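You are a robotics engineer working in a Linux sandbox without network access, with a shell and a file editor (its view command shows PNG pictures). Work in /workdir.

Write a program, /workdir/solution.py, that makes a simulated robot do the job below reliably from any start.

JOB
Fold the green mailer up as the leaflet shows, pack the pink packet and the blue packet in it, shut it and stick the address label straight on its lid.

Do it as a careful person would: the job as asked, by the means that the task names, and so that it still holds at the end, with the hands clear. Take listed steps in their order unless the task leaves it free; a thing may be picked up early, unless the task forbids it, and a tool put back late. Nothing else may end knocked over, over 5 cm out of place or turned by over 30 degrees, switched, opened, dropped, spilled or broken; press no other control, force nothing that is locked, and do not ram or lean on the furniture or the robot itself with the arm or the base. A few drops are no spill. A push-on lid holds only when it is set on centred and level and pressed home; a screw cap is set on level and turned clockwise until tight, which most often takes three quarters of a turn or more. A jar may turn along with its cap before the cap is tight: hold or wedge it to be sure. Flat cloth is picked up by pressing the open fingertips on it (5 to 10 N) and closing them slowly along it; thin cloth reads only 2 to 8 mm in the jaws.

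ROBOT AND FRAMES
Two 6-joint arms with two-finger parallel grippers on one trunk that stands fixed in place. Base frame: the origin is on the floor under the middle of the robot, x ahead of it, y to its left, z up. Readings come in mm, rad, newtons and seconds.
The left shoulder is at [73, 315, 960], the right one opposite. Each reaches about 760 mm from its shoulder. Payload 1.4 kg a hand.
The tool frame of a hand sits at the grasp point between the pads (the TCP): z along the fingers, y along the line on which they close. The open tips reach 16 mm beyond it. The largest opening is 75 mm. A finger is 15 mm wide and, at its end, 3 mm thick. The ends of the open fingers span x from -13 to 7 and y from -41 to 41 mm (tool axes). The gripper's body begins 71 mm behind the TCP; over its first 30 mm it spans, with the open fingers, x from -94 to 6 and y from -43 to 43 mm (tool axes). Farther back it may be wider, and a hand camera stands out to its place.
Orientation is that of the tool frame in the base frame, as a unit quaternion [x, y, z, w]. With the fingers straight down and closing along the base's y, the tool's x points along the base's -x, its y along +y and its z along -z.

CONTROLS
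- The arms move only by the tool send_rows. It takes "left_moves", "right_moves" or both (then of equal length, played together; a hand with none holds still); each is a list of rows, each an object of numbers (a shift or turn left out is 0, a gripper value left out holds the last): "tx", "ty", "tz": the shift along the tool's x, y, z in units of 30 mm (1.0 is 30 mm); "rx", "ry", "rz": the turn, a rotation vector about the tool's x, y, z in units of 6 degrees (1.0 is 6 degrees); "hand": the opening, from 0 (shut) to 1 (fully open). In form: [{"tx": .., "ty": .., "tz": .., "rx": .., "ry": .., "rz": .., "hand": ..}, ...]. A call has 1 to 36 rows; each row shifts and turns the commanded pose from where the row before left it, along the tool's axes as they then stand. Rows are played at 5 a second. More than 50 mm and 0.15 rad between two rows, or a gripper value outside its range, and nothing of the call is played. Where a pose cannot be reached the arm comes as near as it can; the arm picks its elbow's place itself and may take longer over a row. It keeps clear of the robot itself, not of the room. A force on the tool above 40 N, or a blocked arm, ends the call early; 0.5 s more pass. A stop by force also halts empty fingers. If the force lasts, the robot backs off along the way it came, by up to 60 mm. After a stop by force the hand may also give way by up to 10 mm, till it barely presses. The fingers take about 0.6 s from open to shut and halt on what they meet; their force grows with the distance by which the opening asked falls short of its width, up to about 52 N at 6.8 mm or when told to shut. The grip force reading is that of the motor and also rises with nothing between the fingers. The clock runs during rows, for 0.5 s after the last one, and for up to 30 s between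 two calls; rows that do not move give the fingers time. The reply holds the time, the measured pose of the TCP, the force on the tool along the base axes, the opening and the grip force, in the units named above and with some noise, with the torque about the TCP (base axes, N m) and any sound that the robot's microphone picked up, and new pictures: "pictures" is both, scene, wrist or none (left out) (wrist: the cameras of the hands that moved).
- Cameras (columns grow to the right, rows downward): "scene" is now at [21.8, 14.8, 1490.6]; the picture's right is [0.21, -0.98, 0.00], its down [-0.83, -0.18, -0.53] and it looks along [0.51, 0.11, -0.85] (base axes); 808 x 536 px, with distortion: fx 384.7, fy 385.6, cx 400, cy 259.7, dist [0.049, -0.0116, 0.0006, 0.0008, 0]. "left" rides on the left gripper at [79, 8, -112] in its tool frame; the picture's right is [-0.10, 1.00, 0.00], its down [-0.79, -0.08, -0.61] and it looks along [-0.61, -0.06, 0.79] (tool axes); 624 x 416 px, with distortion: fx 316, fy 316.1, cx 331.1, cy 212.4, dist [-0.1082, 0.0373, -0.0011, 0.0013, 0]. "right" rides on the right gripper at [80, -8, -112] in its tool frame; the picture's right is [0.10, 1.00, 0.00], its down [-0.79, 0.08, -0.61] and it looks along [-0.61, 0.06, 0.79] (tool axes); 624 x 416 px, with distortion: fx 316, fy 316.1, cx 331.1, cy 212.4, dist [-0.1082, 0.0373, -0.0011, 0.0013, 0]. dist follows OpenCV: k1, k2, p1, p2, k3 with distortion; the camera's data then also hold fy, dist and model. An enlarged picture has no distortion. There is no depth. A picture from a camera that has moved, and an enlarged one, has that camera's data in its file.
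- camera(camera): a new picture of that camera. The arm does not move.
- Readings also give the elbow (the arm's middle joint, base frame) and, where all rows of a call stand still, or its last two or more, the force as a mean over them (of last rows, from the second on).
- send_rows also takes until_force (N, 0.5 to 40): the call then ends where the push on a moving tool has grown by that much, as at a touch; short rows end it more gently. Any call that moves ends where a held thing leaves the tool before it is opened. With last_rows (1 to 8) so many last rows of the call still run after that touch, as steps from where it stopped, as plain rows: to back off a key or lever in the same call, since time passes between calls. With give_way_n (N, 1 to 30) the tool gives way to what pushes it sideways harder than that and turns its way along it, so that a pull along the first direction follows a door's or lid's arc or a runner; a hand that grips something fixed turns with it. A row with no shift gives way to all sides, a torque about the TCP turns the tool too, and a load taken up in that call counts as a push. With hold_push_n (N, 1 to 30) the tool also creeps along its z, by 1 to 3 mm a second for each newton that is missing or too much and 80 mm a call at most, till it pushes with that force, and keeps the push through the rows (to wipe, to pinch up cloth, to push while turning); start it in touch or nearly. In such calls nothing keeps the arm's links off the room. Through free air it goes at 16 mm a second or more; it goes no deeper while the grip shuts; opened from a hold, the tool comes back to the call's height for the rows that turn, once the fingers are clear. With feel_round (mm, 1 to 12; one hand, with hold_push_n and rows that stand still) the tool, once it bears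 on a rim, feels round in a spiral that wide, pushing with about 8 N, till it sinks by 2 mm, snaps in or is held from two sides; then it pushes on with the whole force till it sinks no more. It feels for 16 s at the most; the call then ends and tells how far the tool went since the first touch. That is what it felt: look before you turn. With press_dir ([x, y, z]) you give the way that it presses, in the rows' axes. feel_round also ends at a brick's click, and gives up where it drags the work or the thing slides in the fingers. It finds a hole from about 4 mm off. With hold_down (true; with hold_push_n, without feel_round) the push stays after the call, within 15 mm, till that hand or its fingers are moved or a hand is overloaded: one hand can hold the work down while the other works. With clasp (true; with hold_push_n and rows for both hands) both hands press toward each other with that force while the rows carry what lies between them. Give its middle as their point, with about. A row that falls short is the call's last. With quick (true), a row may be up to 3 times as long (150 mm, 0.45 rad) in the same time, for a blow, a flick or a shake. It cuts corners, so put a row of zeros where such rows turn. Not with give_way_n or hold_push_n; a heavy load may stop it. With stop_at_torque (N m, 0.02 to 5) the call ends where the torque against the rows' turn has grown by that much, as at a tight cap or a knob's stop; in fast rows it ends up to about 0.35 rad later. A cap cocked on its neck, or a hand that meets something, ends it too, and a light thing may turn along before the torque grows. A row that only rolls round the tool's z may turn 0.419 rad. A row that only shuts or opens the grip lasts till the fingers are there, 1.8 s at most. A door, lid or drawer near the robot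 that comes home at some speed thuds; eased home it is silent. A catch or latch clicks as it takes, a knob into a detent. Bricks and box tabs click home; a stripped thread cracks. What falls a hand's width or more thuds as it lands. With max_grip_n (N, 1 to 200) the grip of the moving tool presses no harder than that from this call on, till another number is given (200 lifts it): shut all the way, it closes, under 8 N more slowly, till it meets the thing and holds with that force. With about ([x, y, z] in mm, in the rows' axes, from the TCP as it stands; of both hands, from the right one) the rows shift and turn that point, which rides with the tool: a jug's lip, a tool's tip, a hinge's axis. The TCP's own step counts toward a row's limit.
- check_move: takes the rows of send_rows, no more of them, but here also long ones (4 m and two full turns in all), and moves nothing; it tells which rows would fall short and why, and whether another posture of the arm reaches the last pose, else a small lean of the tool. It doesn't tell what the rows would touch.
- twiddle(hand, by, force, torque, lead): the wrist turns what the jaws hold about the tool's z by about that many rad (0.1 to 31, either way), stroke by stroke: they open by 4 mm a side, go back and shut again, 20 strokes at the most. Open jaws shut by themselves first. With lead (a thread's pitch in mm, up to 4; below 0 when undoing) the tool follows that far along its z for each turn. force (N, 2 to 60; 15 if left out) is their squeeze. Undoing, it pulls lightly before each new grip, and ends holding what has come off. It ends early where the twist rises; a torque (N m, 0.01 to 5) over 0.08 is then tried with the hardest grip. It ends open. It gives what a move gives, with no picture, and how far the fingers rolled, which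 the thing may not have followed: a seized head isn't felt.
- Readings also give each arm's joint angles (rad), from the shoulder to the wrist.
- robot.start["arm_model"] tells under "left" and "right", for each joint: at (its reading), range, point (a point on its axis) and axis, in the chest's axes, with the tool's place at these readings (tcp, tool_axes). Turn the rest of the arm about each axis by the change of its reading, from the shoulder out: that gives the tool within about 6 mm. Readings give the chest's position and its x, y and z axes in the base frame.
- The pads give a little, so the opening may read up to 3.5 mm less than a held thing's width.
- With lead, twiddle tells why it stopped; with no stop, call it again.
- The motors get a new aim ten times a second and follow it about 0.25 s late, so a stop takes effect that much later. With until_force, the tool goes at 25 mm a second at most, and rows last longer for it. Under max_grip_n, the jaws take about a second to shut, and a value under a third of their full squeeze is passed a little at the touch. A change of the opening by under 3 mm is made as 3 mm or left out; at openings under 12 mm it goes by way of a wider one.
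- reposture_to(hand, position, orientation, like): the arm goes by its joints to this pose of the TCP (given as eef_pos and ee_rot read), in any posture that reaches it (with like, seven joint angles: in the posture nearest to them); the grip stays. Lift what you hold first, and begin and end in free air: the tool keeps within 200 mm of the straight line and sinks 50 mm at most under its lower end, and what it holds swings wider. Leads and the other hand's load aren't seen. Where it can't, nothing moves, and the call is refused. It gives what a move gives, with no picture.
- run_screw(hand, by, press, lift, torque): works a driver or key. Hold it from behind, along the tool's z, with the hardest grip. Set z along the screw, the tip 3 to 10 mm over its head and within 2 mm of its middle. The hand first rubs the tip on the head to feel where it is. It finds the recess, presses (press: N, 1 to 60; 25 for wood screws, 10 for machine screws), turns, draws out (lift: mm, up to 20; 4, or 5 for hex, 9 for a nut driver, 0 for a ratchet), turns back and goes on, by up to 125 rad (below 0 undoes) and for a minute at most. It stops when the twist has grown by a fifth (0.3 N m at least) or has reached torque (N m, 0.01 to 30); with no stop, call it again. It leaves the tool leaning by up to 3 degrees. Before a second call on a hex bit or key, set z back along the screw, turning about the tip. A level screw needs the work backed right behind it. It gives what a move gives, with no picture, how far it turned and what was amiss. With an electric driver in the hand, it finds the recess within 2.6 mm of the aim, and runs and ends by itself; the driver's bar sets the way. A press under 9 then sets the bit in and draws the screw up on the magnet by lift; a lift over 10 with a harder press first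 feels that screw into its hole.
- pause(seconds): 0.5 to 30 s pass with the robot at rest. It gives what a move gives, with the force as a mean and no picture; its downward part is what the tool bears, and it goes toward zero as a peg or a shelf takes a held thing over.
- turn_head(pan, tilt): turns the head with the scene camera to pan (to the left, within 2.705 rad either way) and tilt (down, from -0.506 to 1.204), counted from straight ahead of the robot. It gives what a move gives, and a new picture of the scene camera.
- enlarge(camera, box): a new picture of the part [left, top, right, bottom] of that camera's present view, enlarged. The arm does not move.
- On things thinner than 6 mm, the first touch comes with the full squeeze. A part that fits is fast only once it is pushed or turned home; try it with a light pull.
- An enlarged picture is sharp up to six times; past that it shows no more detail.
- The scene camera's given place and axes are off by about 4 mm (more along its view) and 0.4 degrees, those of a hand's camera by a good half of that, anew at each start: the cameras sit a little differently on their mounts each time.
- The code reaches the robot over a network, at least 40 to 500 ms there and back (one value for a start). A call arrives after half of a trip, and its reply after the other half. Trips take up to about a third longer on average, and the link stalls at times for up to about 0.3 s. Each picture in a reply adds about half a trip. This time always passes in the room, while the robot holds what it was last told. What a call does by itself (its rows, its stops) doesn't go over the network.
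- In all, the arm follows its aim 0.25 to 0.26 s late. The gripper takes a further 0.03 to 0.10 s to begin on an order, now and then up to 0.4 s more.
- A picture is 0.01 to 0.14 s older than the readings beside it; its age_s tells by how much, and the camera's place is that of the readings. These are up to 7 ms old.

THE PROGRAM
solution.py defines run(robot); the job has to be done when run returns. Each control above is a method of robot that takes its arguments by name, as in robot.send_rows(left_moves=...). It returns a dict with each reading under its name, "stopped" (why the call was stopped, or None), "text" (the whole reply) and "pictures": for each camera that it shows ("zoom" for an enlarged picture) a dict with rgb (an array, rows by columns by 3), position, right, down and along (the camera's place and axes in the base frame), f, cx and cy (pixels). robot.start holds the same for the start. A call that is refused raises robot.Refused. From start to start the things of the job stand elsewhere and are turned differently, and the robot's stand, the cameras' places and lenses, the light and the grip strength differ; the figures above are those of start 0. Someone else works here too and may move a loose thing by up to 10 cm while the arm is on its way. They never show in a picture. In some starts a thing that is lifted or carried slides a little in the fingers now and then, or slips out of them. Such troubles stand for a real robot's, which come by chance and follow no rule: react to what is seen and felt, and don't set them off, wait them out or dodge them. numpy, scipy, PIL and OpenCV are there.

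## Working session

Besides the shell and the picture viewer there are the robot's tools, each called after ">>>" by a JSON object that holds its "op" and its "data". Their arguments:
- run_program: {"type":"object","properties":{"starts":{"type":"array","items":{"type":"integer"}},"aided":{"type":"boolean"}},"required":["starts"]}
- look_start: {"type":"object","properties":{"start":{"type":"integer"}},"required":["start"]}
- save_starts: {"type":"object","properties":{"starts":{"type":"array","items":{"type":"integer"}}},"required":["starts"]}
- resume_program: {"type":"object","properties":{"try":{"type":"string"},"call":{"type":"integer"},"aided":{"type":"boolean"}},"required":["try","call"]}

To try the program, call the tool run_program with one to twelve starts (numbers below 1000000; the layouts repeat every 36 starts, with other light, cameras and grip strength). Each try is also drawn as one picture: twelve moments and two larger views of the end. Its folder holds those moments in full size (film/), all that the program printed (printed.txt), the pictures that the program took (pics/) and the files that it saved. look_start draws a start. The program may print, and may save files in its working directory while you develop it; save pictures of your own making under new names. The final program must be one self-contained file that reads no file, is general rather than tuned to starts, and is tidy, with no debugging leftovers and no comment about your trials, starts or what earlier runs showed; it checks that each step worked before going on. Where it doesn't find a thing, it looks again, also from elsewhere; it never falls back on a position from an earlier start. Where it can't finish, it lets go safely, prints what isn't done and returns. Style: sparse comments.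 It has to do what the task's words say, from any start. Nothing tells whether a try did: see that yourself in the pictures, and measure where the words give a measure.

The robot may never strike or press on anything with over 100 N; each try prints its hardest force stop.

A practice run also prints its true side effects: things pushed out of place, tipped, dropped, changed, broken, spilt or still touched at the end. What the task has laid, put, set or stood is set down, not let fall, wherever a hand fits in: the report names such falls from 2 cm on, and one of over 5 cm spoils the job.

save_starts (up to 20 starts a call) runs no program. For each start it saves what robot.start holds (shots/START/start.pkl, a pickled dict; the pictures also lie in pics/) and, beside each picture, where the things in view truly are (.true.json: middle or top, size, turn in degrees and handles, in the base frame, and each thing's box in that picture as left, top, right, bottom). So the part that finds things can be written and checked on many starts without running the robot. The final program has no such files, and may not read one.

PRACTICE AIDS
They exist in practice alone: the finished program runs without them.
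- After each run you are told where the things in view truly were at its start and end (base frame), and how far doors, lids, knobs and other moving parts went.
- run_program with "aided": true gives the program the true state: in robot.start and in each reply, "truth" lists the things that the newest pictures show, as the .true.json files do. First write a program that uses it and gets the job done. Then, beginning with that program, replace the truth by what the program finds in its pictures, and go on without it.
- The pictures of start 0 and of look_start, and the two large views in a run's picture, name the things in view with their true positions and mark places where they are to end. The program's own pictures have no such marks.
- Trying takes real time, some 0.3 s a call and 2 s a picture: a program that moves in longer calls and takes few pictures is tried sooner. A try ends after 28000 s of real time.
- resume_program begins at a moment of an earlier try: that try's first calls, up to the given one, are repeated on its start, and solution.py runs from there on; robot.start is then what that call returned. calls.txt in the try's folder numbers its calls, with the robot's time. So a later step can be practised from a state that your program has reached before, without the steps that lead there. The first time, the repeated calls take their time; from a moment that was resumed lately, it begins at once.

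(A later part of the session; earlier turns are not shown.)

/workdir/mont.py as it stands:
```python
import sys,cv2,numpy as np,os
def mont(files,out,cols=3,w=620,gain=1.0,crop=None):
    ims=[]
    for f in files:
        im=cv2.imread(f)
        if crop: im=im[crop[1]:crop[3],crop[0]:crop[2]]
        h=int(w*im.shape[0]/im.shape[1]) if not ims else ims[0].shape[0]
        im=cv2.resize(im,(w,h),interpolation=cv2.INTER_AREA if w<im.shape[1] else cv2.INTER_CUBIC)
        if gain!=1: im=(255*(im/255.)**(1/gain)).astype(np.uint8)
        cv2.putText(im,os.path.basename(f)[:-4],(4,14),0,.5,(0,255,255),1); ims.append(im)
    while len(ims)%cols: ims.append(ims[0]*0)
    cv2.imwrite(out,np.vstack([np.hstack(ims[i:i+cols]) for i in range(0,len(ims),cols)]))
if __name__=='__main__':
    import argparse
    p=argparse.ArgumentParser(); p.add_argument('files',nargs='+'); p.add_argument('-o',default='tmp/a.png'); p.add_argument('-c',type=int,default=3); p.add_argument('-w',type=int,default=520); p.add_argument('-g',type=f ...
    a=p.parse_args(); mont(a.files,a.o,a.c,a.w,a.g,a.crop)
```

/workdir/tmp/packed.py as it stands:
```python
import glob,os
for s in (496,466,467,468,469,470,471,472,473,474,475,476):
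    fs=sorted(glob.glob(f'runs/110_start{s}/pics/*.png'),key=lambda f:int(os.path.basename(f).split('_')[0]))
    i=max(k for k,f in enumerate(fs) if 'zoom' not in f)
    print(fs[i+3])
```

```bash
cd /workdir && cmp solution.py runs/111_start488/solution.py && echo same
F=""; for s in $(seq 477 488); do F="$F $(ls runs/111_start$s/pics/*zoom*.png | tail -1)"; done; python3 mont.py $F -c 4 -w 450; cp tmp/a.png tmp/end111.png
sed -i 's/for s in (.*):/for s in range(477,489):/; s/110_start/111_start/' tmp/packed.py
python3 mont.py $(python3 tmp/packed.py) -c 4 -w 450; cp tmp/a.png tmp/packed111.png
echo '--- leftovers / file access / truth:'; grep -nE "truth|open\(|pickle|imwrite|imread|noted|snap|trace\(|planned|/workdir|np\.(load|save)" solution.py; echo '--- imports, prints, comments:'; grep -nE "^(import|from) |print\(|#" solution.py
```

```text
same
--- leftovers / file access / truth:
5:Each step is planned on a model of the card, and after it the model is fitted to a new picture.
113:    c = (np.trace(A[:3, :3].T @ B[:3, :3]) - 1) / 2
--- imports, prints, comments:
7:import math
8:import re
9:from collections import Counter, namedtuple
10:from contextlib import suppress
11:from functools import cached_property, lru_cache, partial
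13:import cv2
14:import numpy as np
15:from scipy.optimize import approx_fprime, least_squares
16:from scipy.sparse.csgraph import dijkstra
17:from scipy.spatial import ConvexHull
18:from scipy.spatial.transform import Rotation
315:                # Card that eases between open jaws ends a call like a lost load; the rest is played on.
508:# A hand's part in a step: it exerts force at its point `at` and may touch the panels `on` or the card within `near` of it.
509:# It is kept on course along the first `free` of its axes and follows the card along the others.
768:# `agreed` and `missed` count the visible points of the contour that do and do not lie on an edge in the picture;
769:# `stray` is the green area (cm2) that the fit leaves unexplained.
1050:# How far off an arm's joints, its base and its camera may be, then the head camera (mm and rad).
1167:                # From above, a lid that has sprung up differs from a shut one only by the green outside the box.
1623:# The three crease angles of a side wall; the hand's lean and opening; its push on the card and toward the box.
2287:            print(f"The label is {abs(heading(off)):.0f} degrees askew.")
2291:# A computation that breaks down on a poor picture fails its step like any other mishap.
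2358:                print(f"Could not {name}: {failure}.")
2370:        print(f"Stopped, as {failure}. Not done: {', '.join(name for name, _, _ in worker.remaining())}.")
```

View /workdir/tmp/end111.png

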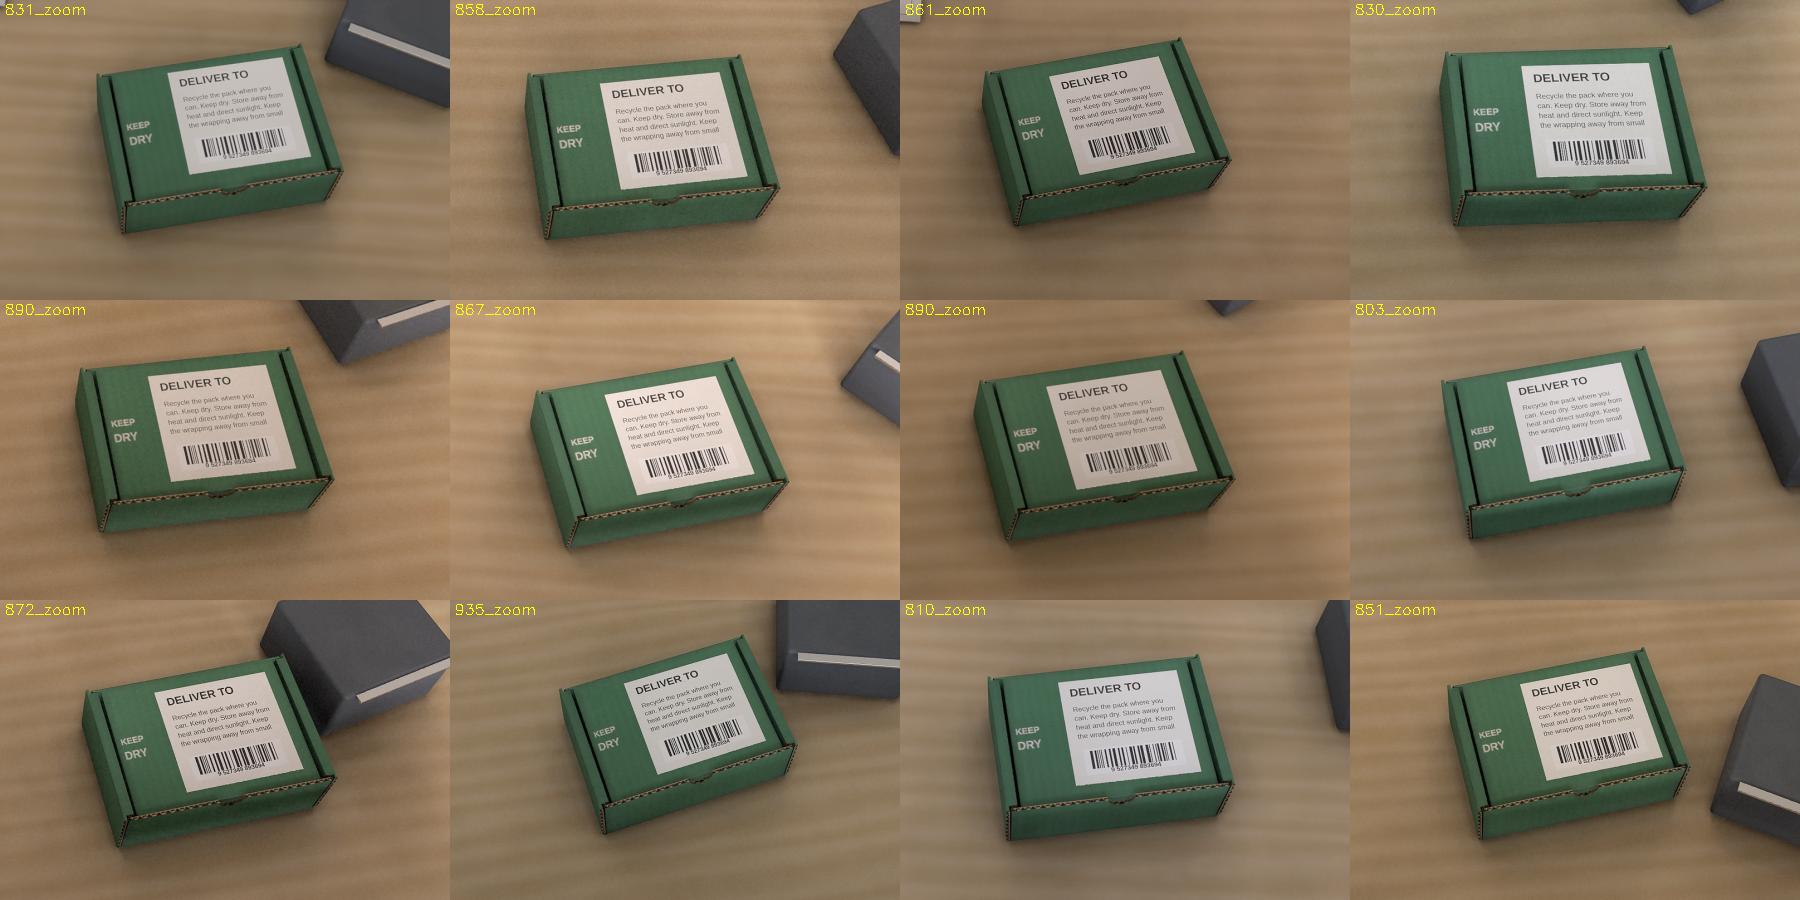

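View /workdir/tmp/packed111.png

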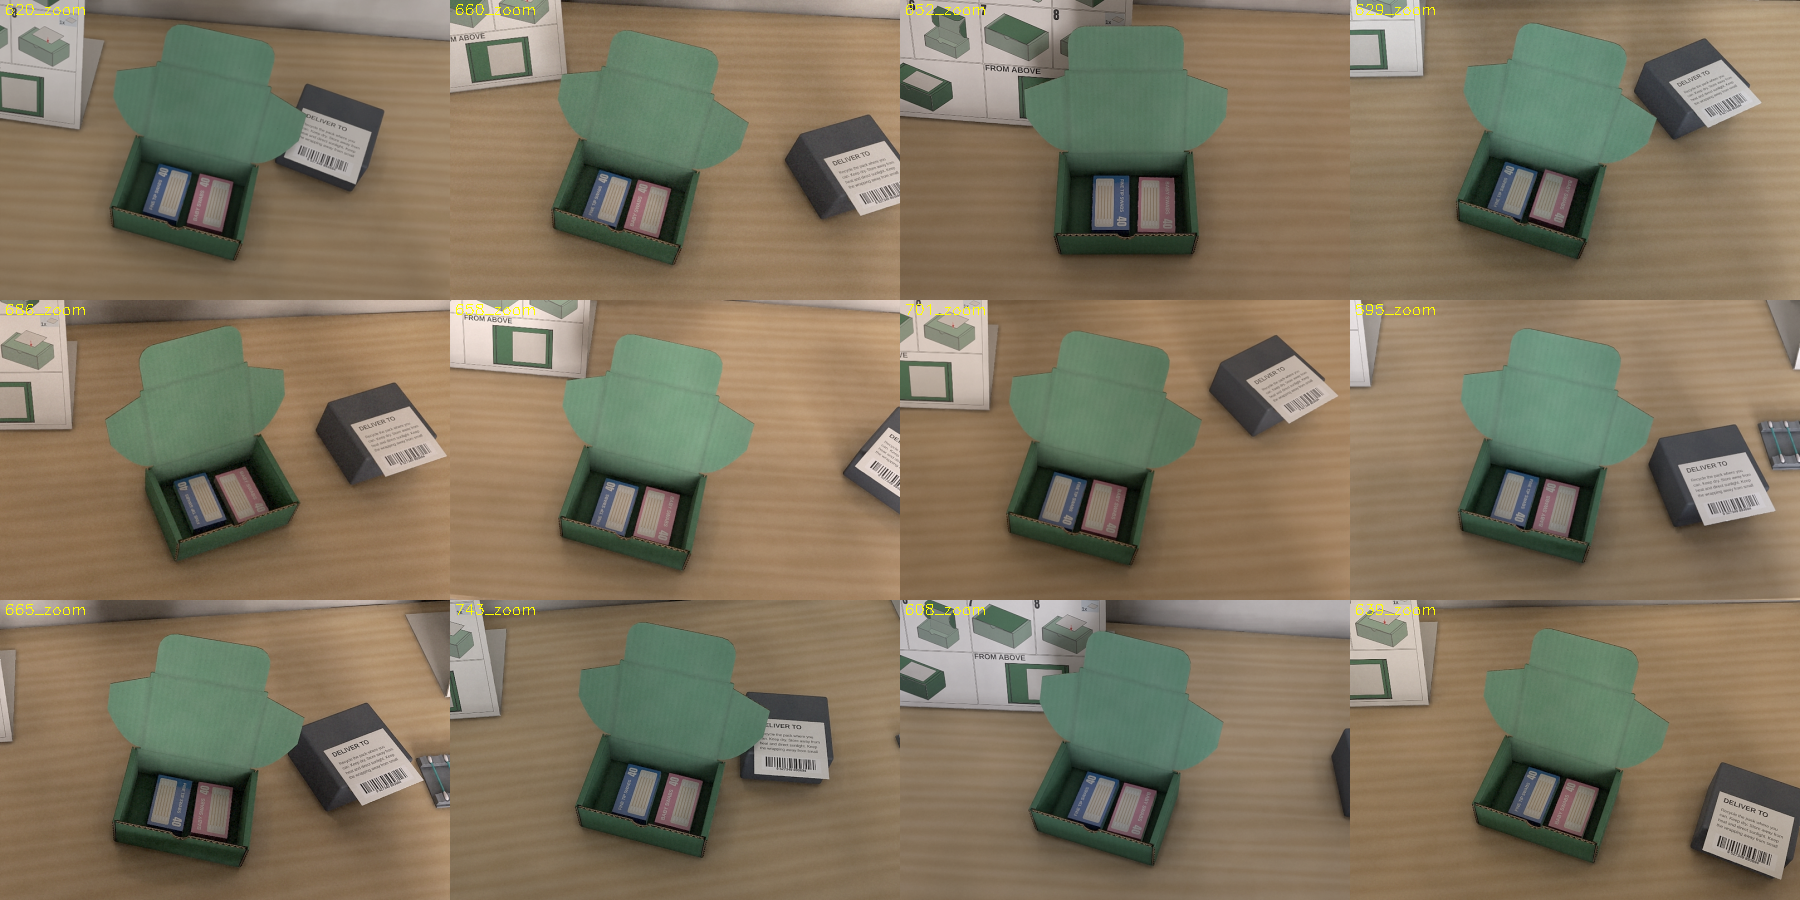

